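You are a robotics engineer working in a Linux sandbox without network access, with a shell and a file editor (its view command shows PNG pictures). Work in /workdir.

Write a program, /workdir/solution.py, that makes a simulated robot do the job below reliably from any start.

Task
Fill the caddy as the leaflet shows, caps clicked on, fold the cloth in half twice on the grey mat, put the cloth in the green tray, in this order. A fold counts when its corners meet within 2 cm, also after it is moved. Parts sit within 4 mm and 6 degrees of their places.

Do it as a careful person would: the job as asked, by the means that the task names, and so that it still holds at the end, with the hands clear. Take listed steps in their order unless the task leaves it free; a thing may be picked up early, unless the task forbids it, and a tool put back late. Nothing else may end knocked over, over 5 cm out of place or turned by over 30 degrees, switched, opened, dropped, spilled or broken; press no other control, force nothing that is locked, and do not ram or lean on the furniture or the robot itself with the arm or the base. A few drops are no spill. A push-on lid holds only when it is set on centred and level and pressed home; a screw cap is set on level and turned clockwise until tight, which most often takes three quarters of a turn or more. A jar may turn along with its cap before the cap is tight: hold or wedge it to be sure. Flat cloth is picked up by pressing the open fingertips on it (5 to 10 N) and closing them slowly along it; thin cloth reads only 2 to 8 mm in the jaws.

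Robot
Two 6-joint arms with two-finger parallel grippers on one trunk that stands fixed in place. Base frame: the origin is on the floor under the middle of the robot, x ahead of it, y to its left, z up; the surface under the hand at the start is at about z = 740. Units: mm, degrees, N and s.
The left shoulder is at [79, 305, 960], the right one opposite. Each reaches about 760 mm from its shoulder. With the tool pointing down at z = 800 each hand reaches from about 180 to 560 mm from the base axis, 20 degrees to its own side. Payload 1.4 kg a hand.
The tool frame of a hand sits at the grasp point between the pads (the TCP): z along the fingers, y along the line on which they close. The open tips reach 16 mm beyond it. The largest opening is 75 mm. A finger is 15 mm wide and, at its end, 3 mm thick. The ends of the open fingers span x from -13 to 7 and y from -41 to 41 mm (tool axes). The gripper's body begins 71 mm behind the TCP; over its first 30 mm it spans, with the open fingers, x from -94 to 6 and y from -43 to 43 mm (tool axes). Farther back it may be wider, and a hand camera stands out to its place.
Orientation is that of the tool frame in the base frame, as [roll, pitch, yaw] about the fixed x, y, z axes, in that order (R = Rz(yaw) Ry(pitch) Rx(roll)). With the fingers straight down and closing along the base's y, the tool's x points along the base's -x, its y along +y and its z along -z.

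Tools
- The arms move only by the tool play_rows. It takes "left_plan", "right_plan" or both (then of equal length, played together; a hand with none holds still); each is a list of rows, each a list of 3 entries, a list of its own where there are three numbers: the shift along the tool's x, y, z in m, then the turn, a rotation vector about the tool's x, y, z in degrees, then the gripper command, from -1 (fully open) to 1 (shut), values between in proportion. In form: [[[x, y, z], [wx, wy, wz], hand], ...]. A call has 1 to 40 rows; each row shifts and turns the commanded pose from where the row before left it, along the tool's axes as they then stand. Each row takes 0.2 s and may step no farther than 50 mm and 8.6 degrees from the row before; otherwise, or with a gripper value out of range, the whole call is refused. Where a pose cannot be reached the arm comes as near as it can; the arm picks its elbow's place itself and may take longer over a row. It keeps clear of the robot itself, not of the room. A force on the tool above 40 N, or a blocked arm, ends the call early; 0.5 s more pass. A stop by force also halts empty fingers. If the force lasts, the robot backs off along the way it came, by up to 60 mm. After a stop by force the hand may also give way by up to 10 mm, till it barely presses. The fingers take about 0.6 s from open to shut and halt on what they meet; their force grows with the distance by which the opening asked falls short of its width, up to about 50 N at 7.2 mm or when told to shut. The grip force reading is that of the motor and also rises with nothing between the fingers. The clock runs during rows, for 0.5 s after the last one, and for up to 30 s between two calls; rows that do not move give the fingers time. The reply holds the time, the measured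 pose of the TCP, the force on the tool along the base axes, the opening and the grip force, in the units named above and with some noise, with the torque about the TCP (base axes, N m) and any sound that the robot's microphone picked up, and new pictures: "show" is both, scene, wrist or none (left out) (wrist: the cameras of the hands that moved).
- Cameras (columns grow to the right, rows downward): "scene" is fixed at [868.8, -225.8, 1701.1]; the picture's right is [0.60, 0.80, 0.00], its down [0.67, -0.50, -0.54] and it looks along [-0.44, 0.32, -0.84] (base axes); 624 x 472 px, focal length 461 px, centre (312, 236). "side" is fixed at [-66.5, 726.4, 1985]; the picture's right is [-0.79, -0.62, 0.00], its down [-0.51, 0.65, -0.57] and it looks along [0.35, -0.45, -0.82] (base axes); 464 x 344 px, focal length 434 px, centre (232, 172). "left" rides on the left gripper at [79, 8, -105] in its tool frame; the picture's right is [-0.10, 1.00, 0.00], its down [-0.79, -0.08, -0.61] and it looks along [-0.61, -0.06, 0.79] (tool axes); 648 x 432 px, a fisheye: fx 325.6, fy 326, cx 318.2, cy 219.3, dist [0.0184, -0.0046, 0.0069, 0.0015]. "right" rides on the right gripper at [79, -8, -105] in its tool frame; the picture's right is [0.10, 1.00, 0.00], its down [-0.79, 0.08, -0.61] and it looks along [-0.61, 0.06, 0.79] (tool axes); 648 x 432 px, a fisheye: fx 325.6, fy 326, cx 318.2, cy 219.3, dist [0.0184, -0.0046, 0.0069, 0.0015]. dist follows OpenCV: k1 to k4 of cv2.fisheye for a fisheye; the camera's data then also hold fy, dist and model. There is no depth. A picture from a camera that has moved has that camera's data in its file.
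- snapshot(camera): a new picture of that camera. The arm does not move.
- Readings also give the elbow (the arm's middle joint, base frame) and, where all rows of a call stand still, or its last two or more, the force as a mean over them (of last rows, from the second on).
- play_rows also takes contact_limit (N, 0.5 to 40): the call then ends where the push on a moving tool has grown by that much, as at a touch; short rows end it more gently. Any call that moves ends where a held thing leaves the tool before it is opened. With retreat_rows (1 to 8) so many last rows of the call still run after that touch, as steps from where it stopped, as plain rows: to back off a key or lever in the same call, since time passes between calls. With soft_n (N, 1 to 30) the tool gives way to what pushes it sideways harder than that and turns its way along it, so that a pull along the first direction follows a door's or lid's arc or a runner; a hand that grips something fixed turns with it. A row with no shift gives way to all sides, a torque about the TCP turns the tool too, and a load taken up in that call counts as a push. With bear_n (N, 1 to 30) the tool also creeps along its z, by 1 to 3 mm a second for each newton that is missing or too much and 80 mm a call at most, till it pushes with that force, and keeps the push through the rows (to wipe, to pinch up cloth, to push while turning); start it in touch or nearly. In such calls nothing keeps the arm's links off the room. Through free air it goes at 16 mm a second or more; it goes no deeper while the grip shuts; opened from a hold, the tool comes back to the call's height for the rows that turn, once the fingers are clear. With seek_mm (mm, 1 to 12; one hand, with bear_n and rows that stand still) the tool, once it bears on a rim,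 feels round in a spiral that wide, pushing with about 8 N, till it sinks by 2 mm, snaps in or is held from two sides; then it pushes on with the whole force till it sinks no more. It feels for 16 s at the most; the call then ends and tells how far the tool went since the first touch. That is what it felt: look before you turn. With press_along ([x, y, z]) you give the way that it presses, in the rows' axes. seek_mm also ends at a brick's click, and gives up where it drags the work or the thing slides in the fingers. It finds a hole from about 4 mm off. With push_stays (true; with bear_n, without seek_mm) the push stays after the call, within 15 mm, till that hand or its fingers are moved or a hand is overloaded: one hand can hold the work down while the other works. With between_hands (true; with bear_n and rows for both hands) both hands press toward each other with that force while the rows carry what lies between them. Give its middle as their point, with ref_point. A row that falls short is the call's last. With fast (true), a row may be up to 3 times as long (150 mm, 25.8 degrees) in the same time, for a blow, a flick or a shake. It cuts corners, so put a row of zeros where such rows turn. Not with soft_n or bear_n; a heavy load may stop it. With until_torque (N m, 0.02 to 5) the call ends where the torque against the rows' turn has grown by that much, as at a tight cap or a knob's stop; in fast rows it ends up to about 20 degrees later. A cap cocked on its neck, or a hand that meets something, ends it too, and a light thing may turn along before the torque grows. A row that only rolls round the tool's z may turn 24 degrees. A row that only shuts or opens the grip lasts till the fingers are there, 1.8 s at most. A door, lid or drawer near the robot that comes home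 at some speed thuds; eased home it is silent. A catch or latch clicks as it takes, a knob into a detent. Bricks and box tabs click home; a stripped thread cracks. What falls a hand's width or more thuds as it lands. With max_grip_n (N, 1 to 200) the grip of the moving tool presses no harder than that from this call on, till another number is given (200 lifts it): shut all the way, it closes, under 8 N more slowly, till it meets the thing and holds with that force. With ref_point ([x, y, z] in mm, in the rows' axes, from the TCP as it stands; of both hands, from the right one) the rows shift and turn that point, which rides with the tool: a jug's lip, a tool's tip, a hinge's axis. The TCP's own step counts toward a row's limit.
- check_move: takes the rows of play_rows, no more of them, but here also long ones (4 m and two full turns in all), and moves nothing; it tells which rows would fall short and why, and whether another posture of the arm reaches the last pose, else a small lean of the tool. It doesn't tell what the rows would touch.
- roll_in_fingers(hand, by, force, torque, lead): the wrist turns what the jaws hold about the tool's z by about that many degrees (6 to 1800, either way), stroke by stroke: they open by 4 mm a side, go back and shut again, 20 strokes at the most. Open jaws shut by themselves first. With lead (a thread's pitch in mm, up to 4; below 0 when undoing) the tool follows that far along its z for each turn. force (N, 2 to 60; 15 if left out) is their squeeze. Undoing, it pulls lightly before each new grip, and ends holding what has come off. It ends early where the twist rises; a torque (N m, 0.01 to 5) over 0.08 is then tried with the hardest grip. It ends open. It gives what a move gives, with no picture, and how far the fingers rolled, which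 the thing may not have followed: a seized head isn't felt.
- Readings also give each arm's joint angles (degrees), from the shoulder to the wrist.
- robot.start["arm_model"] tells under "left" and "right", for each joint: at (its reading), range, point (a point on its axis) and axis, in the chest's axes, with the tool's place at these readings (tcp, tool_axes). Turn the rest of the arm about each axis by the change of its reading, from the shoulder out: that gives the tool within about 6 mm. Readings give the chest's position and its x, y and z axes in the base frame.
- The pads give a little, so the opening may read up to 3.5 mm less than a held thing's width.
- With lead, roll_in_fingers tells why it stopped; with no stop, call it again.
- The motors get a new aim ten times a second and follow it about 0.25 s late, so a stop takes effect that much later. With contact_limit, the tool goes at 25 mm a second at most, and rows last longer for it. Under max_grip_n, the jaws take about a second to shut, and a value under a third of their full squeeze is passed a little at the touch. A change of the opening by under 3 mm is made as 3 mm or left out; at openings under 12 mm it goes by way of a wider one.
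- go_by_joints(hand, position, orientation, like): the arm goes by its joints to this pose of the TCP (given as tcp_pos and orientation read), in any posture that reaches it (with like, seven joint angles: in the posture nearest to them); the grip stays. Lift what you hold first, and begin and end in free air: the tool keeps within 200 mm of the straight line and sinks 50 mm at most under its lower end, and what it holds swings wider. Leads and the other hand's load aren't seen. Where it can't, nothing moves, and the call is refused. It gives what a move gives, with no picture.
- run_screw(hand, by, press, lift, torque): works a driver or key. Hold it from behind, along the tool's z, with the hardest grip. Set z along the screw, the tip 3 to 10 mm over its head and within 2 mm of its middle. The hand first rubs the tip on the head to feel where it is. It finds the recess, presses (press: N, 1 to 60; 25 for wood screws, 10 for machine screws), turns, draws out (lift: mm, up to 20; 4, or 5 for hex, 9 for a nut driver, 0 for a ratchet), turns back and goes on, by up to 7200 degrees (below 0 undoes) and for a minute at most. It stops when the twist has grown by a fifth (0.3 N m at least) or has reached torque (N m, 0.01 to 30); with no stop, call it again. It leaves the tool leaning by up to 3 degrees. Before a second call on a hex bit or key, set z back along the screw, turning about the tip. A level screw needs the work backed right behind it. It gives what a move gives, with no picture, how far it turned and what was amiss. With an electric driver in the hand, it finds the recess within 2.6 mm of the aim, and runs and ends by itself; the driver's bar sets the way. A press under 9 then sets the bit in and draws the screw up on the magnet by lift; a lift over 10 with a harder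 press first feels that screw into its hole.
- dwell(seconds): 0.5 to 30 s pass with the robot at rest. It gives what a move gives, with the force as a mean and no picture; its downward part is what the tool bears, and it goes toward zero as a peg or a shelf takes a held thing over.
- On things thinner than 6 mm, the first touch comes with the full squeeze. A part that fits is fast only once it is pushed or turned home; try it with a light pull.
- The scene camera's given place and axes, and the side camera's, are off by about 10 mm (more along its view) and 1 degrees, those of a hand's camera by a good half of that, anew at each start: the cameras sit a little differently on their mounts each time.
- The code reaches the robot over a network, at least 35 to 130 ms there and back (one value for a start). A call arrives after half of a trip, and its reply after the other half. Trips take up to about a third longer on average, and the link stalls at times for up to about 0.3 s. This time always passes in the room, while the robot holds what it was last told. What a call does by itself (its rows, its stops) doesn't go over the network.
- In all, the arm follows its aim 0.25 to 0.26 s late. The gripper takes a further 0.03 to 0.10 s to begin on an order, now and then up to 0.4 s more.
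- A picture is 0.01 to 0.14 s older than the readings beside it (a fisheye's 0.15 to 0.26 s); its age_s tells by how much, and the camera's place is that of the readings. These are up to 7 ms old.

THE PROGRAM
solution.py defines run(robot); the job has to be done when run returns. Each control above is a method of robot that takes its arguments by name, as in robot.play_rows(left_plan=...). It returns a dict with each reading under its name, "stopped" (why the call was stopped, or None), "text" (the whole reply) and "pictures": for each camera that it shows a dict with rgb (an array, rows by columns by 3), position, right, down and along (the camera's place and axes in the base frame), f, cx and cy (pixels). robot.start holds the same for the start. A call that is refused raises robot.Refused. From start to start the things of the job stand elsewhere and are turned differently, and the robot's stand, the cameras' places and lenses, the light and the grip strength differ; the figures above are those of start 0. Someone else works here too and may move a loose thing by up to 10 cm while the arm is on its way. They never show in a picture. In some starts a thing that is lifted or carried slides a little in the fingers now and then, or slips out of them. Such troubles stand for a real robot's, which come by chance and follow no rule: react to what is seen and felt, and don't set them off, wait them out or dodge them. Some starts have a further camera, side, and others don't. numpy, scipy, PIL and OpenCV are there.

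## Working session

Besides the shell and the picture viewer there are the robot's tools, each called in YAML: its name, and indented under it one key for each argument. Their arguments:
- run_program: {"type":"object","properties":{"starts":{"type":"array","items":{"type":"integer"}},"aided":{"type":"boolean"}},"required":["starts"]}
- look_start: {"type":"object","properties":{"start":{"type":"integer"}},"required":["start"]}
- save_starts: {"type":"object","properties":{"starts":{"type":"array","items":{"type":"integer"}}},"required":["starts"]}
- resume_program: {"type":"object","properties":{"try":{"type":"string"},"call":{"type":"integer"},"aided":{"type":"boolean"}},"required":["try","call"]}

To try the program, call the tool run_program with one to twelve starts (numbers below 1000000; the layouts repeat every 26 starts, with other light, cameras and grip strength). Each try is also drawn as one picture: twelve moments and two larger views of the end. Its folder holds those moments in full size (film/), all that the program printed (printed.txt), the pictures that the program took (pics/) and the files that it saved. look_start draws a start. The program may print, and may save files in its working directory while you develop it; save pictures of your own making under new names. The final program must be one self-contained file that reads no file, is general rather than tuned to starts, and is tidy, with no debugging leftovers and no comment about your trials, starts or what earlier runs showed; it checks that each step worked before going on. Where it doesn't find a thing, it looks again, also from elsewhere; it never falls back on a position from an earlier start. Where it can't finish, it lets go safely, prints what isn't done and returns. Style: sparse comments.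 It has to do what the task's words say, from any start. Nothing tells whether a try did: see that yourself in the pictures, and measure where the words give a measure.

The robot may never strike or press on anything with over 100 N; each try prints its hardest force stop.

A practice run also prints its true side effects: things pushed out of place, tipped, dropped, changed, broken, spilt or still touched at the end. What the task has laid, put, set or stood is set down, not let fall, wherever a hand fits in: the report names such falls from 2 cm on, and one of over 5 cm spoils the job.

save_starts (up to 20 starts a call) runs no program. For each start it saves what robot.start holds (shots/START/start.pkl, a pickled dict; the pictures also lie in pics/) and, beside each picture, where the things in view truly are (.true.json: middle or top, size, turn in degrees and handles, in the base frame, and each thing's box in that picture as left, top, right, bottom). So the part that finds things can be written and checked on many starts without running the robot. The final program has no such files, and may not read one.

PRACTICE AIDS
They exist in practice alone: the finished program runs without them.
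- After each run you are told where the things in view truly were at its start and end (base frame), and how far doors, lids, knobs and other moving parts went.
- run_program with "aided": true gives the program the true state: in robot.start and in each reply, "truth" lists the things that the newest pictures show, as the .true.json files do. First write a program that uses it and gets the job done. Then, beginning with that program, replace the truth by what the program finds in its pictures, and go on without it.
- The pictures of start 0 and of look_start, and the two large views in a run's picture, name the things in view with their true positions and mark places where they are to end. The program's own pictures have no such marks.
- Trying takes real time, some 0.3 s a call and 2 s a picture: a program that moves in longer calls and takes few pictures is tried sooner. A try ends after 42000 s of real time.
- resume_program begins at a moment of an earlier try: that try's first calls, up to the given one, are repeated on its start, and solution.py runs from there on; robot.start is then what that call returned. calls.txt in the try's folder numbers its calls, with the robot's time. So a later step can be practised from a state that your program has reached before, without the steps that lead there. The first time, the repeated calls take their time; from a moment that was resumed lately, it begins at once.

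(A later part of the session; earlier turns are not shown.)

```bash
cd /workdir && cat src/j_hands.py
```

```text
SIGHT = unit([-.3, 0, .95])
SQUEEZE = {MARKER: 30, CAP: 30, BOTTLE: 20, ERASER: 25, CADDY: 40}
TIPPED = 12.
END_FOR_END = Pose(CAP_LENGTH * UP, rot(1, 180))
ON_TABLE, IN_CADDY, UNMOVED = [6, 6, 1, .4, .4, 6], [1.5, 1.5, 1.5, 1.5, 1.5, 1], [.4, .4, .3, .2, .2, .3]
GRIPPED, SLID, TURNED = [1.5, .7, .6, .5, .8, .5], [5, .7, 5, 2, .3, 2], [4, .7, 2, 1, 5, 1]


class Hands(Planner):
    """Finds, takes and puts down rigid things."""

    def gaze(self, spot, distance=220., skip=(), along_=None, arms=None, near=None, unlike=()):
        """A picture of a spot: from above, or at a slant along a given direction; and not like earlier views."""
        draw = lambda low, high: self.chance.uniform(low, high, 4000)
        for farthest, arm in product((1.7, 2.4), arms or self.arms):
            R = aim(draw(-130, 130), draw(-40, 65), draw(-40, 40))
            rays, far = R @ SIGHT, draw(farthest / 2, farthest)
            eyes = spot - (distance * far)[:, None] * rays
            q = arm.joints(Pose(eyes - R @ arm.mount.p, R))
            angle = 5 * (1 + rays[:, 2]) if along_ is None else 8 * np.abs(np.abs(rays @ along_) - .75)
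            cost = (norm((q - arm.q) * EFFORT) / 70 if near is None else norm((q - near) * EFFORT) / 15) + 2 * far + angle
            cost += sum(8 * np.maximum(1 - norm(rays - unit(spot - view.pose.p)) / .7, 0) for view in unlike)
            good = np.nonzero((arm.slack(q) > 5) & (rays[:, 2] < -.45) & (q[:, 1] > -30))[0]
            good = good[np.argsort(cost[good])][:250]
            if len(good):
                if not self.other(arm).held:
                    self.park(self.other(arm))
                balls = arm.balls(q[good], OPEN, arm.load())
                good = good[(gap(self.obstacles(arm), balls) > 22) & (gap(self.other(arm).solids(), balls, 50) > 40)]
                sights = spot - rays[good, None] * np.arange(25., 300, 5)[:, None]
                cost[good] += np.interp(gap(self.scenery(skip), np.dstack([sights, np.zeros(sights.shape[:2])])), [2, 8, 14, 16], [16, 4, 4, 0])
            if len(good):
                self.travel(arm, q[good[cost[good].argmin()]])
                if not arm.held:
                    arm.grip = -1.
                return self.look(arm)
        raise Stuck('no camera can be brought to look there')

    def blockers(self, thing, view):
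        held = view.arm.held
        return self.scenery([thing]) + ([solid.at(view.tool * view.arm.hold) for solid in held.shape.solids] if held else [])

    def alike(self, thing):
        return [solid for other in self.markers + self.caps if other is not thing and other.colour == thing.colour for solid in other.solids()]

    def refit(self, thing, view, reaches=(14, 8, 4, 2), least=.5, hidden_counts=False):
        """Corrects the pose of a thing from a picture; tells whether it was seen there."""
        measure = lambda spread, reaches: fit(thing.shape, thing.pose, [view], spread, reaches, self.blockers(thing, view), about=thing.middle())
        pose, score = measure(IN_CADDY if thing.base else ON_TABLE, reaches)
        if thing is self.caddy and 0 <= score < .7:
            unmoved, doubt = measure(UNMOVED, (3, 2))
            log('   unmoved? %.2f / %.2f' % (doubt, score), pose.p - thing.pose.p)  # dev
            if doubt > score - .15:
                pose, score = unmoved, max(score, doubt)
        self.note('refit', thing, pose, score)  # dev
        if thing.base and thing.shape is MARKER and norm((pose * Pose(MARKER.middle)).p[:2] - thing.middle()[:2]) > 4.3:
            return False
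        if score > least:
            self.shift(thing, pose)
        return score > least or hidden_counts and score < 0

    def inspect(self, thing, unlike=()):
        return self.gaze(thing.middle(), 200., [thing], thing.pose.R[:, 2] if thing.shape is CAP else None, unlike=unlike)

    def find(self, thing):
        """Looks at a thing where it was last seen; failing that, ever wider around."""
        views, last = [], thing.pose and thing.middle()
        for _ in range(3 * bool(thing.pose)):
            views.append(self.inspect(thing, views))
            if self.refit(thing, views[-1], least=.6):
                return views[-1]
            self.locate(thing, views)
        sweeps = [(self.left, self.on_mat(0, 330), 8, 200), (self.left, self.on_mat(0, 100), 8, 200), (self.right, self.on_mat(0, -250), 8, 200)]
        for sweep in [(view.arm, last, 5, 90) for view in views[:1]] + sweeps[::-1 if thing is self.tray else 1]:
            if self.locate(thing, self.tour(*sweep)) and self.refit(thing, view := self.inspect(thing)):
                return view
        raise Lost(f'the {thing.name} was not found')

    def facing(self, cap, view):
        """Above zero where the cap's pose starts at its open end, which looks dark."""
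        eye = cap.pose.inv().carry(view.pose.p[None])[0]
        end = CAP_LENGTH * (eye[2] > CAP_LENGTH / 2)
        level = lambda points: sample(view.colour, view.pixels(cap.pose.carry(np.array(points, float)))).max(1) + .005
        centre = np.percentile(level(np.concatenate([circle(0, 0, end, radius, 8) for radius in (1.5, 3.5, 5.5)])), 15)
        ring, side = np.median(level(circle(0, 0, end, 8.8))), np.median(level([[*(10 * unit(eye[:2])), z] for z in range(8, 33, 6)]))
        log('   cap end %.2f ring %.2f side %.2f' % (centre, ring, side)); self.crop(view, cap.middle(), 'end')  # dev
        plain = np.clip(abs(unit(eye - end * UP)[2]) * 4 - 1, 0, 1)
        return plain * np.clip(np.log(centre / np.sqrt(ring * side) / .53), -.7, .7) * (1 if end else -1)

    def face_cap(self, cap, view):
        views, vote = [view], self.facing(cap, view)
        while abs(vote) < .3 and len(views) < 3:
            views.append(self.inspect(cap, views))
            vote += self.facing(cap, views[-1]) if self.refit(cap, views[-1]) else 0
        if vote < 0:
            cap.pose = cap.pose * END_FOR_END

    def relax(self, arm):
        self.play({arm: np.linspace(arm.order, arm.q, 4)[1:]})
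        arm.lead[:] = 0

    def take(self, thing, stance):
        arm, planned = stance.arm, thing.pose
        self.park(self.other(arm))
        self.grip(arm, stance.opening, 1)
        self.travel(arm, arm.joints(stance.tool.shifted(stance.way)))
        view = self.look(arm)
        self.crop(view, thing.middle(), 'pre')  # dev
        if not self.refit(thing, view, hidden_counts=True) or norm((thing.pose * planned.inv() * stance.tool).p - stance.tool.p) > 8:
            raise Stuck(f'the {thing.name} has moved')
        tool, way = thing.pose * planned.inv() * stance.tool, unit(stance.way)
        tool = Pose(tool.p, rot(2, bearing((tool.R @ stance.tool.R.T)[:, 0])) @ stance.tool.R)
        self.glide(arm, tool.shifted(22 * way))
        self.settle(arm, (tool * Pose(PAD)).p + 22 * way, PAD, 1.5)
        self.glide(arm, tool, 8)
        self.settle(arm, (tool * Pose(PAD)).p, PAD, 1., 2)
        if norm((arm.tool() * Pose(PAD)).p - (tool * Pose(PAD)).p) > 6:
            self.relax(arm)
            self.glide(arm, arm.tool().shifted(stance.way), 12)
            raise Stuck(f'the fingers met something beside the {thing.name}')
        self.grip(arm, 0, 1, max_grip_n=SQUEEZE[thing.shape])
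        arm.held, arm.hold, arm.grasp, thing.base = thing, stance.hold, stance.hold, None
        log('   gripped', arm.opening, 'of', stance.width, 'miss', (tool.inv() * arm.tool()).p)  # dev
        if not -5 < arm.opening - stance.width < .4 * (stance.opening - stance.width):
            self.let_go(arm, stance.way, stance.opening)
            raise Stuck(f'the {thing.name} was missed')
        self.glide(arm, arm.tool().shifted(35 * UP), 10)

    def slides(self, arm, swings, lengths):
        """Poses into which the held thing may have turned and slid."""
        axis = arm.grasp.R[:, 0 if arm.held.shape is ERASER else 2]
        return [Pose(PAD, rot(1, swing)) * arm.grasp.shifted(length * axis - PAD) for swing in swings for length in lengths]

    def swing(self, arm):
        """By how much the held thing has turned between the fingers, as the other hand's camera sees it; None if it does not."""
        thing, tool, other = arm.held, arm.tool(), self.other(arm)
        try:
            view = self.gaze((tool * arm.hold * Pose(thing.shape.middle)).p, along_=tool.R[:, 1], arms=[other])
        except Stuck:
            return None
        finally:
            self.park(other)
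        measure = lambda start: fit(thing.shape, start, [view], [6, 3, 6, 2, 8, 2], (10, 6, 3, 2), arm.solids() + self.scenery(), tool, PAD)
        hold, score = max(map(measure, self.slides(arm, range(-36, 37, 12), (-10, 0, 10))), key=lambda found: found[1])
        log('   swing %.2f' % score, turn_of(hold.R @ arm.grasp.R.T), 'tilt %.0f true' % np.degrees(np.arccos((tool * hold).R[2, 2])), [t.get('tilt') for k, t in self.robot.truth.items() if 'bottle' in k]); self.crop(view, tool.p, 'swing')  # dev
        return turn_of(hold.R @ arm.grasp.R.T)[1] if score > .5 else None

    def check_hold(self, arm, view, doubtful=False):
        """Measures how the thing lies in the fingers, where it may have slid or turned."""
        thing = arm.held
        if arm.opening < 9:
            raise Slipped(thing.name)

        def measure(start, spread):
            hold, score = fit(thing.shape, start, [view], spread, (8, 5, 3, 2), frame=view.tool, about=PAD, alike=self.alike(thing))
            return hold, score, score - norm((hold * arm.grasp.inv() * Pose(PAD)).p - PAD) / 80 - norm(turn_of(hold.R @ arm.grasp.R.T)) / 100

        hold, score, _ = measure(arm.grasp, GRIPPED)
        swing = self.swing(arm) if thing.shape is BOTTLE and (doubtful or score < .65) else None
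        turned = swing is not None and abs(swing) > 3
        if turned or 0 <= score < .65:
            swings, spread = ((0, -12, 12, -25, 25), TURNED) if swing is None else ([swing], SLID)
            slid, better, _ = max((measure(start, spread) for start in self.slides(arm, swings, (0, -7, 7, -14, 14))), key=lambda found: found[2])
            log('   slid? %.2f -> %.2f' % (score, better))  # dev
            if turned or better > max(score + .15, .6):
                arm.grasp, arm.hold, hold, score = slid, slid, slid, better
        log('   hold %.2f' % score, (hold * arm.grasp.inv() * Pose(PAD)).p - PAD, turn_of(hold.R @ arm.grasp.R.T), arm.opening)  # dev
        if score > .4:
            arm.hold = hold

    def let_go(self, arm, way, opening):
        thing = arm.held
        self.grip(arm, opening, 3)
        thing.pose, arm.held = arm.tool() * arm.hold, None
        self.glide(arm, arm.tool().shifted(way), 12)

    def align(self, arm, base, target, within):
        """Brings the held thing to a pose that is given relative to a base, watching both; fails if the base has gone."""
        for _ in range(5):
            view = self.look(arm)
            self.crop(view, (base.pose * target).p, 'put')  # dev
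            self.check_hold(arm, view)
            if view.sees((base.pose * target).carry(np.array([[0, 0, -12.]])))[0] and not self.refit(base, view, (8, 4, 2), .35, True):
                return False
            now, goal = arm.tool() * arm.hold, base.pose * target
            miss, skew = goal.p - now.p, norm(turn_of(now.R.T @ goal.R))
            log('   miss', miss, 'skew %.1f' % skew)  # dev
            if skew > 7:
                return False
            if norm(miss[:2]) < 2 * within and abs(miss[2]) < 4 and skew < 2:
                self.settle(arm, goal.p, arm.hold.p, within)
                break
            if skew > 1.5 or norm(miss) > 15:
                self.glide(arm, goal.shifted(2 * UP) * arm.hold.inv(), 10)
            self.settle(arm, goal.p, arm.hold.p, within)
        return True

    def slant(self, arm, entry):
        """The side to which a round thing can best be tipped over its hole, so that one edge of it dips in."""
        sides = rot(2, np.arange(0, 360, 30))[..., 0]
        tools = Pose(entry.p, turn(TIPPED * np.cross(UP, sides)) @ entry.R) * arm.hold.inv()
        q = np.array([arm.joints(tools.shifted(shift)) for shift in (14 * UP - 4 * sides, 3 * sides - 10 * UP)])
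        room = gap(self.surroundings(arm, []), arm.balls(np.nan_to_num(q), arm.opening), 12.).min(0)
        return sides[np.argmax(np.minimum(room, 2 * arm.slack(q).min(0)) - 12 * tools.R[:, 2, 2] + self.chance.uniform(0, 1, len(sides)))]

    def entry(self, arm, seat, goal):
        """The pose from which the held thing is felt into its seat, and the side on which it then touches the wall."""
        shape, side, R = arm.held.shape, 0 * UP, goal.R
        if shape in (MARKER, BOTTLE):
            side = self.slant(arm, goal.shifted(seat.depth * UP))
            R = turn(TIPPED * np.cross(UP, side)) @ R
        if shape is ERASER:
            side = -seat.frame().R[:, 1]
        pose = Pose(goal.p - 3.3 * side, R)
        return pose.shifted((seat.mouth() + 4.5 - shape.bottom(pose)) * UP), side

    def leaving(self, arm, seat):
        options = self.leaves(arm, arm.held, seat, Holds(stack([arm.hold]), [arm.opening + 1], [0]))
        log('   put cost %.0f' % options.cost.min(), self.desc(options.stance(0, options.cost.argmin())))  # dev
        return options.stance(0, options.cost.argmin()) if np.isfinite(options.cost.min()) else None

    def lower(self, arm, goal, height, leeway=10., shift=0.):
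        """Brings the held thing upright to a height over its goal; sideways it stays where it is, within a leeway."""
        off = ((arm.tool() * arm.hold).p + shift - goal.p) * [1, 1, 0]
        self.glide(arm, goal.shifted(off * leeway / max(norm(off), leeway, .01) + height * UP) * arm.hold.inv(), 5, False)
        log('   lowered', (arm.tool() * arm.hold).p - goal.p)  # dev

    def set_down(self, arm, seat):
        """Puts the held thing on the table."""
        thing = arm.held
        self.check_hold(arm, self.look(arm), True)
        raised = (Seat(None, list(seat.poses().shifted(height * UP)), 0, seat.costs) for height in (0, 4, 9, 15))
        stance = next(filter(None, (self.leaving(arm, seat) for seat in raised)), None)
        if not stance:
            raise Stuck(f'the {thing.name} cannot be put down as it is held')
        goal = stance.tool * arm.hold
        self.travel(arm, arm.joints(stance.tool.shifted(28 * UP)))
        self.settle(arm, goal.p + 24 * UP, arm.hold.p, 2, 2)
        self.lower(arm, goal, -2)
        self.relax(arm)
        self.let_go(arm, stance.way, stance.opening + 1)
        thing.pose = goal.shifted((TABLE - thing.shape.bottom(goal)) * UP)

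    def enter(self, arm, seat, side, goal):
        """Feels the held thing into its seat; tells whether it went in."""
        shifts = [-8 * UP, 7 * side - 3 * UP, -5 * UP] if side.any() else [-14 * UP]
        across = np.cross(UP, side) if side.any() else arm.tool().R[:, 1]
        for k, shift in enumerate(shifts + [6 * across - UP, -12 * across - UP, 6 * across - 2 * UP]):
            self.push(arm, shift, arm.hold.p)
            now = arm.tool() * arm.hold
            log('   dip', now.p - goal.p, '%.1f' % (seat.mouth() - arm.held.shape.bottom(now)))  # dev
            if k >= len(shifts) - 1 and arm.held.shape.bottom(now) < seat.mouth() - 5.5:
                break
        else:
            return False
        leeway = 2.5 if arm.held.shape in (MARKER, BOTTLE) else 10.
        if arm.held.shape is ERASER and k >= len(shifts):
            self.lower(arm, goal, now.p[2] + 1 - goal.p[2], leeway, 6 * side)
        if side.any():
            self.lower(arm, goal, max(now.p[2] - 4 - goal.p[2], 0), leeway, -1.5 * side)
        for leeway in (leeway, 0):
            self.lower(arm, goal, -1, leeway)
            if (arm.tool() * arm.hold).p[2] < goal.p[2] + 8:
                return True
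        return False

    def insert(self, arm, seat):
        """Brings the held thing into a seat in the caddy and lets go of it there."""
        thing, base, sure, stance, misses = arm.held, seat.base, False, None, 0
        for _ in range(6):
            stance = self.leaving(arm, seat) or sure and stance
            if not stance or misses > 1 + (thing.shape is not CAP):
                break
            goal = stance.tool * stance.hold
            entry, side = self.entry(arm, seat, goal)
            place, entry = base.pose.inv() * goal, base.pose.inv() * entry
            hover = lambda: arm.joints((base.pose * entry).shifted(5 * UP) * arm.hold.inv())
            if not sure:
                view = self.gaze([*goal.p[:2], seat.mouth()], 170., [base], arms=[arm], near=hover())
                self.crop(view, base.middle(), 'base')  # dev
                self.check_hold(arm, view, K('doubt', False))
                if not self.refit(base, view):
                    self.find(self.caddy)
                    continue
            if arm.slack(hover()) < 0:
                continue
            self.travel(arm, hover())
            sure, snaps = self.align(arm, base, entry, .8), self.snaps
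            if sure and self.enter(arm, seat, side, base.pose * place):
                self.crop(self.look(arm), goal.p, 'seated')  # dev
                thing.clicked = thing.shape is CAP and self.press(arm, snaps)
                self.relax(arm)
                self.let_go(arm, stance.way, stance.opening + 1)
                if base.base:
                    base.pose = self.seat(base).poses()[0]
                thing.pose, thing.base = base.pose * seat.places[0], base
                return
            misses += sure
            self.relax(arm)
            self.lift(arm, seat.mouth() + 10)
            if sure and thing.shape is BOTTLE:
                self.check_hold(arm, self.look(arm), True)
        raise Stuck(f'the {thing.name} does not go in')

    def lift(self, arm, level):
        """Lifts the held thing straight up till it clears a level."""
        height = level - arm.held.shape.bottom(arm.tool() * arm.hold)
        if height > 1:
            self.nudge(arm, height * UP, arm.hold.p, int(height / 7) + 1)

    def put(self, arm, seat):
        (self.insert if seat.base else self.set_down)(arm, seat)

    def press(self, arm, snaps):
        """Presses the held cap home, ever harder; tells whether more than so many snaps have been heard."""
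        with suppress(Halted):
            self.grip(arm, 0, 1, max_grip_n=200)
            for force in range(6, 34, 3):
                self.play({arm: np.linspace(arm.order, self.bearing_on(arm, -force * UP, arm.hold.p), 4)[1:]})
                log('   press', force, (arm.tool() * arm.hold).p, arm.force, self.snaps - snaps)  # dev
                if self.snaps > snaps:
                    break
        return self.snaps > snaps

    def push(self, arm, shift, point, rows=3):
        """Adds a shift to what the strong joints are told, whatever holds the tool back."""
        change = np.r_[np.linalg.solve(arm.levers(point)[:, :3], shift), 0, 0, 0]
        lead = np.where(np.abs(change) > .025, np.sign(change), arm.lead)
        start, arm.lead = arm.order + STICTION * (lead - arm.lead), lead
        self.play({arm: start + np.outer(np.arange(1, rows + 1) / rows, change)})
```

```bash
cd /workdir && cat > t120.py <<'EOF'
from off import *
run,lo,hi=sys.argv[1],int(sys.argv[2]),int(sys.argv[3]);name=sys.argv[4] if len(sys.argv)>4 else 'board eraser'
T={}
for n,k,a,r in load(f'runs/{run}/log.pkl'):
    new=False
    for t in r.get('truth') or []:
        T[t['name']]=t; new|=t['name']==name
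    if lo<=n<=hi:
        c=T['marker caddy'];P=flat(*c['centre'][:2],740,c['yaw']).inv();t=T[name]
        print(n,k[:5],'*' if new else ' ',(P.carry(np.array([t['centre']],float))[0]-POCKET).round(1),t.get('tilt'),round(t['yaw']-c['yaw']),'tcp',P.carry(np.array([r['left_tcp_pos']],float))[0].round(0),r['left_grip_width'],np.round(r['left_ft_force']),r.get('stopped') or '')
EOF
python3 t120.py 165_start44 396 426; sed -n 1,200p src/i_plan.py
```

```text
396 play_ * [-18.9 252.7  11. ] 0 42 tcp [-69. 193.  76.] 52.2 [-13.  -2.   1.] 
397 play_ * [-18.9 252.7  11. ] 0 42 tcp [-68. 192.  77.] 75.0 [ 1. -0.  1.] 
398 play_ * [-18.9 252.7  11. ] 0 42 tcp [-69. 193.  77.] 57.0 [-2. -0. -0.] 
399 play_ * [-18.9 252.7  11. ] 0 42 tcp [-13. 262.  73.] 57.0 [6. 2. 0.] 
400 play_ * [-18.9 252.7  11. ] 0 42 tcp [-14. 262.  72.] 57.0 [ 0. -0.  0.] 
401 play_ * [-18.9 252.7  11. ] 0 42 tcp [-13. 259.  48.] 57.0 [0. 1. 1.] 
402 play_ * [-18.9 252.7  11. ] 0 42 tcp [-10. 258.  51.] 57.0 [-13.  -3.   2.] 
403 play_ * [-18.9 252.7  11. ] 0 42 tcp [-12. 261.  50.] 57.0 [ 4.  1. -0.] 
404 play_ * [-18.9 252.7  11. ] 0 42 tcp [-14. 261.  27.] 57.0 [-7. -2.  1.] 
405 play_ * [-18.9 252.7  12. ] 0 42 tcp [-14. 261.  24.] 44.4 [ 2. -0.  1.] 
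406 play_ * [-20.9 251.8  41. ] 1 42 tcp [-15. 258.  54.] 44.4 [-1.  1. -2.] 
407 play_ * [-32.3 -15.  119. ] 66 -123 tcp [-73. -51.  90.] 44.4 [-4.  1.  0.] 
408 play_ * [-32.3 -15.  118. ] 66 -123 tcp [-73. -50.  89.] 44.4 [-3.  0.  1.] 
409 play_ * [ 0.3  0.9 47. ] 13 0 tcp [ 15. -19.  60.] 44.4 [-1.  1.  1.] 
410 play_ * [ 0.3  0.9 47. ] 13 0 tcp [ 15. -19.  60.] 44.4 [ 1. -0. -0.] 
411 play_ * [-0.7 -0.  43. ] 12 1 tcp [ 13. -22.  54.] 44.4 [-1.  0.  0.] 
412 play_ * [-3.7  1.1 38. ] 13 1 tcp [ 11. -19.  49.] 44.4 [ 2. -0. -1.] 
413 play_ * [ 1.3  0.9 44. ] 12 1 tcp [ 17. -19.  56.] 44.4 [-5.  1. -1.] 
414 play_ * [-1.7 -0.  40. ] 12 1 tcp [ 13. -22.  52.] 44.4 [ 1.  0. -1.] 
415 play_ * [-1.7 -0.  40. ] 12 1 tcp [ 13. -22.  52.] 44.4 [ 1. -1. -1.] 
416 play_ * [-1.7 -0.  33. ] 13 1 tcp [ 13. -22.  44.] 44.4 [-2.  1.  2.] 
417 play_ * [-0.9 -4.  30. ] 13 0 tcp [ 13. -27.  42.] 44.4 [11. -0. -1.] 
418 play_ * [-1.9 -4.  27. ] 13 0 tcp [ 13. -27.  39.] 44.4 [ 0. -0. -0.] 
419 play_ * [-1.8 -2.  27. ] 12 1 tcp [ 13. -21.  40.] 44.4 [ 8. -2. -2.] 
420 play_ * [-1.8 -1.  28. ] 12 1 tcp [ 13. -21.  40.] 44.4 [10. -2. -1.] 
421 play_ * [-1.8 -1.  28. ] 12 1 tcp [ 13. -20.  39.] 44.4 [ 2.  0. -0.] 
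422 play_ * [-1.8 -1.  28. ] 12 1 tcp [ 13. -20.  40.] 44.4 [-3.  1. -1.] 
423 play_ * [-1.8 -1.  24. ] 19 1 tcp [ 13. -21.  40.] 51.4 [1. 1. 0.] 
424 play_ * [-1.8 -1.  24. ] 20 2 tcp [ 12. -31.  84.] 51.4 [ 8. -2. -1.] 
425 play_ * [-1.8 -1.  24. ] 20 2 tcp [-37. -53.  65.] 51.4 [ 1.  0. -1.] 
426 play_ * [-1.8 -1.  24. ] 20 2 tcp [-37. -54.  68.] 75.0 [-0.  0.  0.] 
PAD = np.array([.75, 0, 9])
HOPELESS = 100.
SPINS = Pose(np.zeros(3), rot(2, np.arange(0, 360, 10)))
HALF_TURNS = Pose(np.zeros(3), rot(2, np.array([0, 180])))
CORNERS = np.array([[-5.5, 0, 16, 0], [7, 0, 16, 0], [-62, 0, -38, 0], [-88, 0, -49, 0], [79, 0, -105, 18]])


def stack(poses):
    return Pose([pose.p for pose in poses], [pose.R for pose in poses])


class Holds:
    """Poses of a thing in the tool's frame, with the width between the jaws and how poor each hold is."""

    def __init__(self, pose, width, cost):
        self.pose, self.width, self.cost = pose, np.array(width, float), np.array(cost, float)

    def __getitem__(self, index):
        return Holds(self.pose[index], self.width[index], self.cost[index])

    def across(self):
        return np.abs(self.pose.R[..., 1, 2]) < .5


def holds_on(shape, stations, ends=(), rolls=(0,)):
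    """Holds across a thing at stations (x, y, z, width, cost), and by its two ends."""
    rows = [(*station, depth, roll, swing) for station in stations for depth in (7, 10, 13) for roll in rolls for swing in range(0, 360, 6)]
    rows += [(*station, depth, 90, swing) for station in ends for depth in (9, 13) for swing in (0, 3, 7)]
    rows = np.array(rows, float)
    width, cost, depth, roll, swing = rows[:, 3:].T
    R = rot(1, swing) @ rot(0, roll)
    pose = Pose(PAD + np.outer(depth - PAD[2], UP) - (R @ rows[:, :3, None])[..., 0], R)
    body = hand_balls('left', OPEN)
    free = gap(shape.solids, carry_balls(pose.inv(), body[body[:, 3] > 0])) > 8
    return Holds(pose, width, cost + np.interp(depth, [7, 10, 13], [0, 1, 5]))[free]


HOLDS = {MARKER: holds_on(MARKER, [(0, 0, 46, 18, 1), (0, 0, 60, 18, 0), (0, 0, 96, 17.3, 2), (0, 0, 105, 14, 4)]),
         CAP: holds_on(CAP, [(0, 0, 11, 20, 2), (0, 0, 20, 20, 0), (0, 0, 29, 20, .5)], [(0, 0, 20, 39.5, 1)]),
         BOTTLE: holds_on(BOTTLE, [(0, 0, 48, 36.5, 0), (0, 0, 66, 36.5, 0), (0, 0, 95, 22, 5)]),
         ERASER: holds_on(ERASER, [(x, 0, 22, 44.5, abs(x) / 20) for x in (-45, -30, -15, 0, 15, 30, 45)]),
         CADDY: holds_on(CADDY, [(x, 30, 36, 40, abs(x) / 20) for x in (-44, 0, 44)], rolls=(0, 180))}
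RESTS = {MARKER: [lying(-64, 0, 9, 0)], CAP: [lying(-20, 0, 10, 0)] * 2 + [Pose()], BOTTLE: [Pose()], ERASER: [Pose()]}
SKEWS = {CAP: [(yaw, 0) for yaw in (-15, 15, -28, 28)], MARKER: [(-12, 0), (12, 0)], BOTTLE: [], CADDY: [(0, -10), (0, 10), (0, -18), (0, 18)],
         ERASER: [(yaw, lean) for yaw in (0, -15, 15) for lean in (0, -10, 10, -18, 18)][1:]}


class Seat:
    """Where a thing belongs: poses relative to a base, how poor each is, and how deep the thing is sunk."""

    def __init__(self, base, places, depth, costs=0.):
        self.base, self.places, self.depth, self.costs = base, stack(places), depth, costs

    def frame(self):
        return self.base.pose if self.base else Pose()

    def poses(self):
        return self.frame() * self.places

    def mouth(self):
        return self.poses().p[0, 2] + self.depth


class Stance:
    """Where a hand takes or leaves a thing, and the way by which the empty hand comes or goes."""

    def __init__(self, arm, holds, opening, tool, way):
        self.arm, self.hold, self.width, self.opening, self.tool, self.way = arm, holds.pose, float(holds.width), opening, tool, way


class Options:
    """The costs of an arm having a thing at each of some poses, for each of some holds.

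    A skew (yaw, lean) sets the jaws at a slant; they straighten the thing as they close."""

    def __init__(self, arm, shape, poses, holds, solids, spare, lift, skew=(0, 0)):
        self.arm, self.holds, self.skew = arm, holds, np.hypot(*skew)
        self.spare = spare + self.skew / 2
        twins = {ERASER: HALF_TURNS, CADDY: HALF_TURNS[:1]}.get(shape, SPINS)
        pads = (poses[:, None] * twins[None] * (holds.pose.inv() * Pose(PAD))[:, None, None])[...]
        slant = rot(2, skew[0]) @ turn(skew[1] * poses.R[:, :, 0])
        self.tools = Pose(pads.p - .2 * abs(skew[1]) * UP, slant[:, None] @ pads.R) * Pose(-PAD)
        low = carry_balls(self.tools, CORNERS)
        index = np.nonzero((self.tools.R[..., 2, 2] < .1) & ((low[..., 2] - low[..., 3]).min(-1) > TABLE - 2))
        cost, tools = np.full(self.tools.R.shape[:3], np.inf), self.tools[index]
        balls = carry_balls(poses, shape.balls)
        above = (balls[..., 2] + balls[..., 3]).max(-1)[index[1]] - tools.p[:, 2]
        rise = UP - tools.R[..., 1] * tools.R[:, 2:, 1]
        ways = np.where(above[:, None] < 25, (above[:, None] + 42) * unit(rise), (50 + 35 * tools.R[:, 2:, 2] ** 2) * -tools.R[..., 2])
        reach = np.min([arm.slack(arm.joints(tools.shifted(shift))) for shift in (0, lift * UP, ways)], 0)
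        clear = np.where(reach > 1.5, 14., -1)
        for shift in (0 * ways, ways / 2, 0 * ways + lift * UP, ways, ways / 4, 0 * ways + lift / 2 * UP):
            for width in np.unique(holds.width):
                left = np.nonzero((clear > 1.5) & (holds.width[index[0]] == width))[0]
                for part in np.array_split(left, len(left) // 1500 + 1):
                    balls = arm.balls(np.nan_to_num(arm.joints(tools[part].shifted(shift[part]))), width + self.spare)
                    balls[..., 3] += 4 * (balls[..., 3] > 0)
                    clear[part] = np.minimum(clear[part], gap(solids, balls, 14.))
        if self.skew:
            clear[gap(solids[2:], carry_balls(tools * holds.pose[index[0]], shape.balls), 1.) < -2] = -1
        cost[index] = np.where(clear > 1.5, 30 / np.maximum(clear, 1) + 40 / (np.clip(reach, 0, 25) + 2), np.inf)
        self.ways = np.zeros(cost.shape + (3,))
        self.ways[index] = ways
        self.cost, self.spin = cost.min(2) + self.skew / 2, cost.argmin(2)

    def stance(self, hold, pose):
        index = hold, pose, self.spin[hold, pose]
        return Stance(self.arm, self.holds[hold], self.holds.width[hold] + self.spare, self.tools[index], self.ways[index])


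class Planner(Survey):
    """Chooses how to take hold of things and where to put them down."""

    def surroundings(self, arm, skip):
        """What a hand must keep off at close quarters; the fingertips may graze the table."""
        return [box(-2000, 2000, -2000, 2000, 0, TABLE - 4), box(-MAT_HALF, MAT_HALF, -MAT_HALF, MAT_HALF, -50, -4).at(self.mat)
                ] + self.obstacles(arm, skip)[1:]

    def options(self, arm, thing, poses, holds, spare=13, lift=35, skew=(0, 0)):
        return Options(arm, thing.shape, poses, holds, self.surroundings(arm, [thing]), spare, lift, skew)

    def takes(self, thing):
        """Ways to take a thing where it is; slanted ones only where square ones are poor."""
        holds, poses = HOLDS[thing.shape], stack([thing.pose])
        found = [self.options(arm, thing, poses, holds) for arm in self.arms]
        if min((options.cost[:, 0] + holds.cost).min() for options in found) > 15:
            found += [self.options(arm, thing, poses, holds, skew=skew) for arm in self.arms for skew in SKEWS[thing.shape]]
        return [options for options in found if np.isfinite(options.cost).any()]

    def leaves(self, arm, thing, seat, holds):
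        options = self.options(arm, thing, seat.poses(), holds, 5, max(seat.depth + 10, 30))
        options.cost = np.where(holds.across()[:, None] | (seat.base is None), options.cost + seat.costs, np.inf)
        return options

    def clearings(self, thing, seat):
        """Places on the bare table to put a thing down, with the cost of bringing it to its seat from there."""
        draw = lambda low, high: self.chance.uniform(low, high, 1500)
        rests = RESTS[thing.shape]
        kinds = np.arange(1500) % len(rests)
        poses = self.mat * Pose(np.c_[draw(-190, 120), draw(MAT_HALF + 25, 490), draw(-2, -2)], rot(2, draw(0, 360))) * stack(rests)[kinds]
        balls = carry_balls(poses, thing.shape.balls)
        edge = carry_balls(self.mat.inv() * poses, thing.shape.balls)
        room = gap(self.fixtures[1:] + self.scenery([thing]), balls, 40.)
        room[((edge[..., 1] - edge[..., 3]).min(1) < MAT_HALF + 8) | (edge[..., 0].min(1) < -200)] = 0
        best = np.concatenate([np.argsort(-room * (kinds == k), kind='stable')[:36 // len(rests)] for k in range(len(rests))])
        poses, onward, holds = poses[best], np.full(36, np.inf), HOLDS[thing.shape]
        for arm in self.arms:
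            cost = self.leaves(arm, thing, seat, holds).cost.min(1) + holds.cost + 6 * (arm is self.right)
            few = self.some(cost)
            onward = np.r_[[onward], self.options(arm, thing, poses, holds[few]).cost + cost[few, None]].min(0)
        return Seat(None, list(poses), 0, np.where(room[best] > 10, onward, np.inf))

    def some(self, cost, count=50):
        return np.argsort(cost + self.chance.uniform(0, 5, len(cost)))[:min(np.isfinite(cost).sum(), count)]

    def choose(self, thing, takes, seat):
        """The cost and stance of the best take from which the thing can go straight to the seat."""
        best, holds = (np.inf, None), HOLDS[thing.shape]
        jams = thing.shape is ERASER and seat.base is not None
        for arm in self.arms:
            mine = [options for options in takes if options.arm is arm]
            if mine:
                first = np.array([options.cost[:, 0] + 2 * jams * options.skew for options in mine]) + holds.cost + 6 * (arm is self.right)
                first += self.chance.uniform(0, 8 * thing.failures, first.shape)
                few = self.some(first.min(0), 50 if len(seat.places.p) > 30 else 400)
                cost = first.min(0)[few] + self.leaves(arm, thing, seat, holds[few]).cost.min(1)
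                if cost.min() < best[0]:
                    hold = few[cost.argmin()]
                    best = cost.min(), mine[first[:, hold].argmin()].stance(hold, 0)
        return best

    def plan(self, thing, seat):
        """How to take a thing, and where to bring it: to its seat, or to where it can be taken better."""
        takes = self.takes(thing)
        cost, stance = self.choose(thing, takes, seat)
        if cost > 32 - 6 * thing.failures and takes and thing.shape in RESTS:
            clearing = self.clearings(thing, seat)
            detour = self.choose(thing, takes, clearing)
            if detour[0] < cost:
                (cost, stance), seat = detour, clearing
        self.plan_cost = cost  # dev
        if stance is None:
            raise Stuck(f'no hand can bring the {thing.name} to its place')
        return stance, seat

    def seat(self, thing):
        if thing.shape is MARKER:
            return Seat(self.caddy, [Pose(HOLES[thing.colour] - HOLE_DEPTH * UP)], HOLE_DEPTH)
        if thing.shape is CAP:
            return Seat(self.markers[INKS.index(thing.colour)], [Pose(CAP_SEAT * UP)], MARKER_LENGTH - CAP_SEAT)
        if thing.shape is BOTTLE:
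            return Seat(self.caddy, [Pose(RING)], DECK - FLOOR)
        leans, heights = np.array([(lean, height) for lean in (0, 6, 11, 16, 22) for height in (0, 4, 8)]).T
        return Seat(self.caddy, [Pose(POCKET + (height + 22 * np.sin(np.radians(lean))) * UP, rot(0, lean))
                                 for lean, height in zip(leans, heights)], DECK - FLOOR, leans / 6 + heights / 4)
```

```bash
cd /workdir && grep -n "DECK\|POCKET\|ERASER" src/b_shapes.py; ./lg.sh 165_start51 'eraser 0' 110 | sed 's/refit caddy[^;]*;//g; s/moved \[[^]]*\]//g'; echo; python3 t120.py 165_start51 395 492 | awk 'NR%2==0' | cut -c1-110
```

```text
eraser 0 350; refit eraser 0.89  err [-1.6 -0.9 0.5] tilt 0; take left tilt 30 q5 -4 q6 5 cost 17 True; refit eraser 0.89  err [1 0.2 -0.2] tilt 0; gripped 44.5 of 44.5 miss [0.8 0.8 0.1]; put cost 13 left tilt 32 q5 -31 q6 95; hold 0.92 [-0.3 0.6 -0.7] [-0.6 0.2 -0.1] 44.5;  hold 0.82 [-0.7 0.5 -0.6] [-0.2 0.3 -0.2] 44.5; unmoved? 0.69 / 0.67 [0.4 0.5 0.6];  miss [-0.1 -1.7 -5.9] skew 0.4; hold 0.73 [-1.2 0.2 -0.2] [-0.2 0.1 -0.2] 44.5; unmoved? 0.70 / 0.70 [-0.2 0.1 0.1];  miss [0.5 0.8 0.7] skew 0.9; dip [5.4 -0.6 7.2] 0.8; dip [3.4 0.4 7.1] 0.9; dip [3.6 0.4 6.4] 1.5; dip [0.1 -4.1 -1.6] 9.0; lowered [-0.4 -3.9 2.1]; lowered [1.3 -4.4 1.8]; lowered [2.1 -4.9 0.8];eraser 1 382;  seated? [-2.5 0.1 6.2] tilt 4.5 eraser 0.82  err [-2.6 2.9 -1.6] tilt 19;  seated? [-0.5 -0.4 9.7] tilt 14.1 eraser 0.79  err [0.1 2 2.4] tilt 19;  seated? [-1.5 -3.6 8.9] tilt 20.8 eraser 0.88  err [-1.4 -1.6 0.6] tilt 19; refit eraser 0.95  err [-1.1 -0.7 1.1] tilt 19; take left tilt 19 q5 -2 q6 -86 cost 29 True; refit eraser 0.89  err [-2.6 -0.1 1.1] tilt 19; gripped 44.8 of 44.5 miss [0.2 -0.1 0.6]; put cost 10 left tilt 11 q5 2 q6 82; hold 0.86 [-0 0.4 0.3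] [-0.4 0.3 0.2] 44.5;  hold 0.80 [-1.8 0.3 0.5] [0.1 -0.2 0.1] 44.5;  miss [3.2 2.5 -5.1] skew 0.5; slid? 0.38 -> 0.83; hold 0.83 [0 0 0] [0 0 0] 44.5; unmoved? 0.47 / 0.58 [-1.5 0.5 1.4];  miss [-1.2 -9.1 -9.4] skew 1.2; slid? 0.54 -> 0.84; hold 0.84 [0 -0 -0] [0 0 0] 44.5;  miss [-2.9 -3 -6.3] skew 1.3; hold 0.79 [-1.5 0.3 -1] [-0.1 0 -0.3] 44.5; unmoved? 0.38 / 0.68 [-0.6 -2.1 -0.6];  miss [-3.3 -2.9 -5.4] skew 1.9; hold 0.73 [-2.3 0.1 -1.5] [0.1 -1 -0.4] 44.5;  miss [-2.9 -3.1 -5.3] skew 2.2; dip [6.2 3 21.3] -4.9; dip [5.7 3.2 21.5] -4.6; dip [6 3.2 21.1] -4.0; dip [6.1 2.3 21.4] -3.7; dip [6.4 3.4 21.3] -3.6; dip [6.4 2.8 21.2] -3.5; put cost inf left tilt 0 q5 1 q6 82; hold 0.72 [-2.5 0.2 -1.7] [0.2 -1.4 -0.7] 44.5; unmoved? 0.64 / 0.67 [0 0.4 -0.4];  miss [-2.3 -0.4 -5.3] skew 2.9; slid? 0.61 -> 0.89; hold 0.89 [0 0 -0] [0 0 0] 44.5; unmoved? 0.68 / 0.68 [-0.4 -0.3 -0.7];  miss [-3.7 1.3 -2.4] skew 5.4; slid? 0.57 -> 0.86; hold 0.86 [0 0 0] [0 0 0] 44.5;  miss [-1.9 1.1 -8.1] skew 4.9; hold 0.81 [0.7 -0.2 0] [-0.1 0.5 -0.1] 44.5; unmoved? 0.52 / 0.66 [0.2 0.1 -0.6];  miss [-2.2 0.4 -6.9] skew 3.5; hold 0.78 [0.7 -0.4 -0.1] [-0 0.8 -0.2] 44.5; unmoved? 0.49 / 0.66 [-0.1 1.2 -1.2];  miss [-2.4 0.8 -7.2] skew 3.5; dip [2.5 2.1 16.5] -1.8; dip [2.3 2.5 17.4] -1.7; dip [1.9 2.5 15.5] 0.2; dip [1.8 1.2 15] 1.5; dip [2 2.2 14.6] 2.0; dip [2.3 3.3 14.4] 2.4; put cost inf left tilt 5 q5 5 q6 81; slid? 0.65 -> 0.94; hold 0.94 [-0 0 0] [0 0 0] 44.5; unmoved? 0.70 / 0.69 [0.2 0.9 -0.2];  miss [-2.2 9.5 -4.6] skew 5.9; STUCK stopped in row 1 (left hand): the force on the tool passed its limit at 72 N (the readings are from aft; hold 0.91 [0 0.3 -0.1] [-0 -0.3 0.2] 44.5; put cost 22 left tilt 14 q5 -0 q6 -5; lowered [-3.1 0.7 13.4];eraser 2 490; refit eraser 0.97  err [-0.2 0.2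 0.5] tilt 0; take left tilt 12 q5 2 q6 -7 cost 16 True; refit eraser 0.88  err [-0.3 0.4 0.9] tilt 0; gripped 44.5 of 44.5 miss [0.9 -0.8 1.1]; put cost 11 left tilt 16 q5 12 q6 -91; hold 0.89 [-0.2 0.3 0.4] [0.1 -0.9 -0.2] 44.2;  hold 0.76 [-0.6 0.8 -0.5] [0.1 1.3 -0] 44.2;  miss [0.8 1.5 -4.9] skew 2.5;

396 play_ * [ 2.  -0.3 24. ] 19 180 tcp [-25. -27.  45.] 58.5 [-1. -1.  1.] 
398 play_ * [ 1.1 -2.4 23. ] 16 180 tcp [-26. -28.  44.] 44.8 [1. 0. 0.] 
400 play_ * [ 17.5 -28.6  92. ] 20 9 tcp [ -7. -53. 115.] 44.5 [-2.  1. -1.] 
402 play_ * [ 0.1 -1.4 45. ] 14 0 tcp [-28. -25.  68.] 44.5 [-6.  1.  0.] 
404 play_ * [-3.   0.4 40. ] 13 0 tcp [-31. -23.  62.] 44.5 [-8.  1.  0.] 
406 play_ * [-3.   0.4 38. ] 13 0 tcp [-32. -23.  61.] 44.5 [ 2. -1. -1.] 
408 play_ * [-1.2  3.5 42. ] 13 0 tcp [-28. -20.  66.] 44.5 [-1.  0. -1.] 
410 play_ * [ 8.8  4.  35. ] 12 -1 tcp [-18. -19.  58.] 44.5 [ 5. -0.  2.] 
412 play_ * [ 8.8  4.  35. ] 12 -1 tcp [-20. -19.  58.] 44.5 [-1.  1.  2.] 
414 play_ * [ 7.8  4.  34. ] 12 -1 tcp [-18. -20.  57.] 44.5 [-2.  2.  3.] 
416 play_ * [ 7.8  4.  33. ] 13 -1 tcp [-17. -20.  56.] 44.5 [-3.  2.  5.] 
418 play_ * [ 7.8  4.  32. ] 13 -1 tcp [-17. -20.  55.] 44.5 [-2.  2.  4.] 
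420 play_ * [ 7.8  4.  32. ] 14 -1 tcp [-17. -20.  54.] 44.5 [1. 3. 8.] 
422 play_ * [ 7.8  4.  32. ] 14 -1 tcp [-17. -20.  54.] 44.5 [-1.  3.  8.] 
424 play_ * [ 7.8  4.  32. ] 14 -1 tcp [-16. -20.  54.] 44.5 [-1.  3. 10.] 
426 play_ * [ 7.9  3.  32. ] 14 -1 tcp [-16. -21.  54.] 44.5 [-5.  4. 10.] 
428 play_ * [ 7.8  4.  32. ] 14 -1 tcp [-16. -20.  54.] 44.5 [-3.  2. 10.] 
430 play_ * [ 8.8  4.  32. ] 13 -1 tcp [-15. -20.  53.] 44.5 [-6.  4. 14.] 
432 play_ * [ 8.8  4.  32. ] 13 -1 tcp [-15. -21.  52.] 44.5 [-3.  4. 15.] 
434 play_ * [ 8.8  4.  32. ] 12 -1 tcp [-17. -20.  53.] 44.5 [-0. -2. 16.] 
436 play_ * [ 8.9  3.  32. ] 13 -1 tcp [-15. -21.  54.] 44.5 [0. 2. 9.] 
438 play_ * [ 8.9  2.  32. ] 14 -2 tcp [-18. -22.  53.] 44.5 [2. 0. 8.] 
440 play_ * [ 8.9  2.  32. ] 14 -2 tcp [-19. -22.  53.] 44.5 [-6. -0. 10.] 
442 play_ * [ 8.9  2.  32. ] 14 -2 tcp [-16. -22.  53.] 44.5 [-3.  1. 12.] 
444 play_ * [ 8.9  2.  32. ] 13 -2 tcp [-16. -22.  53.] 44.5 [-1.  2. 12.] 
446 play_ * [ 8.9  2.  32. ] 12 -2 tcp [-15. -22.  53.] 44.5 [ 4. -0. 11.] 
448 play_ * [ 8.9  2.  32. ] 12 -2 tcp [-15. -23.  52.] 44.5 [-2.  3. 12.] 
450 play_ * [ 8.9  2.  32. ] 13 -2 tcp [-15. -23.  52.] 44.5 [ 2.  1. 13.] 
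452 play_ * [ 8.9  2.  32. ] 13 -2 tcp [-18. -22.  52.] 44.5 [-1. -2. 13.] 
454 play_ * [ 8.9  2.  32. ] 12 -2 tcp [-17. -22.  52.] 44.5 [-2. -0. 17.] 
456 play_ * [ 8.9  2.  32. ] 12 -2 tcp [-17. -22.  52.] 44.5 [-3.  1. 19.] 
458 play_ * [ 7.9  2.  32. ] 13 -2 tcp [-19. -22.  51.] 44.5 [-5. -2. 17.] 
460 play_ * [ 7.9  2.  32. ] 12 -2 tcp [-16. -22.  51.] 44.5 [-4.  0. 22.] 
462 play_ * [ 7.9  2.  32. ] 11 -2 tcp [-16. -22.  50.] 44.5 [-3.  0. 24.] 
464 play_ * [ 7.9  2.  32. ] 13 -2 tcp [-20. -22.  50.] 44.5 [-2. -4. 22.] 
466 play_ * [ 7.9  2.  32. ] 12 -2 tcp [-19. -22.  49.] 44.5 [-5. -1. 27.] 
468 play_ * [ 7.9  3.  32. ] 11 -2 tcp [-18. -23.  47.] 44.5 [-4.  0. 27.] 
470 play_ * [ 7.9  3.  32. ] 11 -2 tcp [-19. -25.  45.] 44.5 [-2. -3. 27.] 
472 play_ * [ 7.9  3.  32. ] 11 -2 tcp [-17. -25.  42.] 44.5 [-2. -0. 31.] 
474 play_ * [ 7.9  3.  32. ] 11 -2 tcp [-19. -25.  42.] 44.8 [-3. -2. 32.] 
476 play_ * [ 6.9  2.9 32. ] 12 -3 tcp [-20. -23.  48.] 44.8 [-0. -2. 21.] 
478 play_ * [ 6.9  1.9 32. ] 12 -3 tcp [-21. -22.  47.] 44.5 [-2. -2. 21.] 
480 play_ * [-1.9 -2.5 24. ] 12 0 tcp [-27. -24.  42.] 44.8 [ 2. -0.  0.] stopped in row 1 (left hand): the fo
482 play_ * [-3.6 -6.6 53. ] 11 -2 tcp [-29. -29.  76.] 44.5 [ 2. -0. -2.] 
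484 play_ * [  81.9 -167.4   24. ] 3 79 tcp [  54. -186.   48.] 44.5 [-1.  0. -1.] 
486 play_ * [  81.8 -166.4   20. ] 3 79 tcp [  55. -186.   44.] 44.5 [-3.  1. -1.] 
488 play_ * [  83.  -169.3   12. ] 0 79 tcp [  54. -187.   36.] 44.5 [-4.  1.  1.] 
490 play_ * [  82.9 -168.3   11. ] 0 79 tcp [  55. -184.   90.] 51.5 [ 0. -0. -1.] 
492 play_ * [  82.9 -168.3   11. ] 0 79 tcp [  71. -163.   67.] 75.0 [ 1.  1. -1.] 
```

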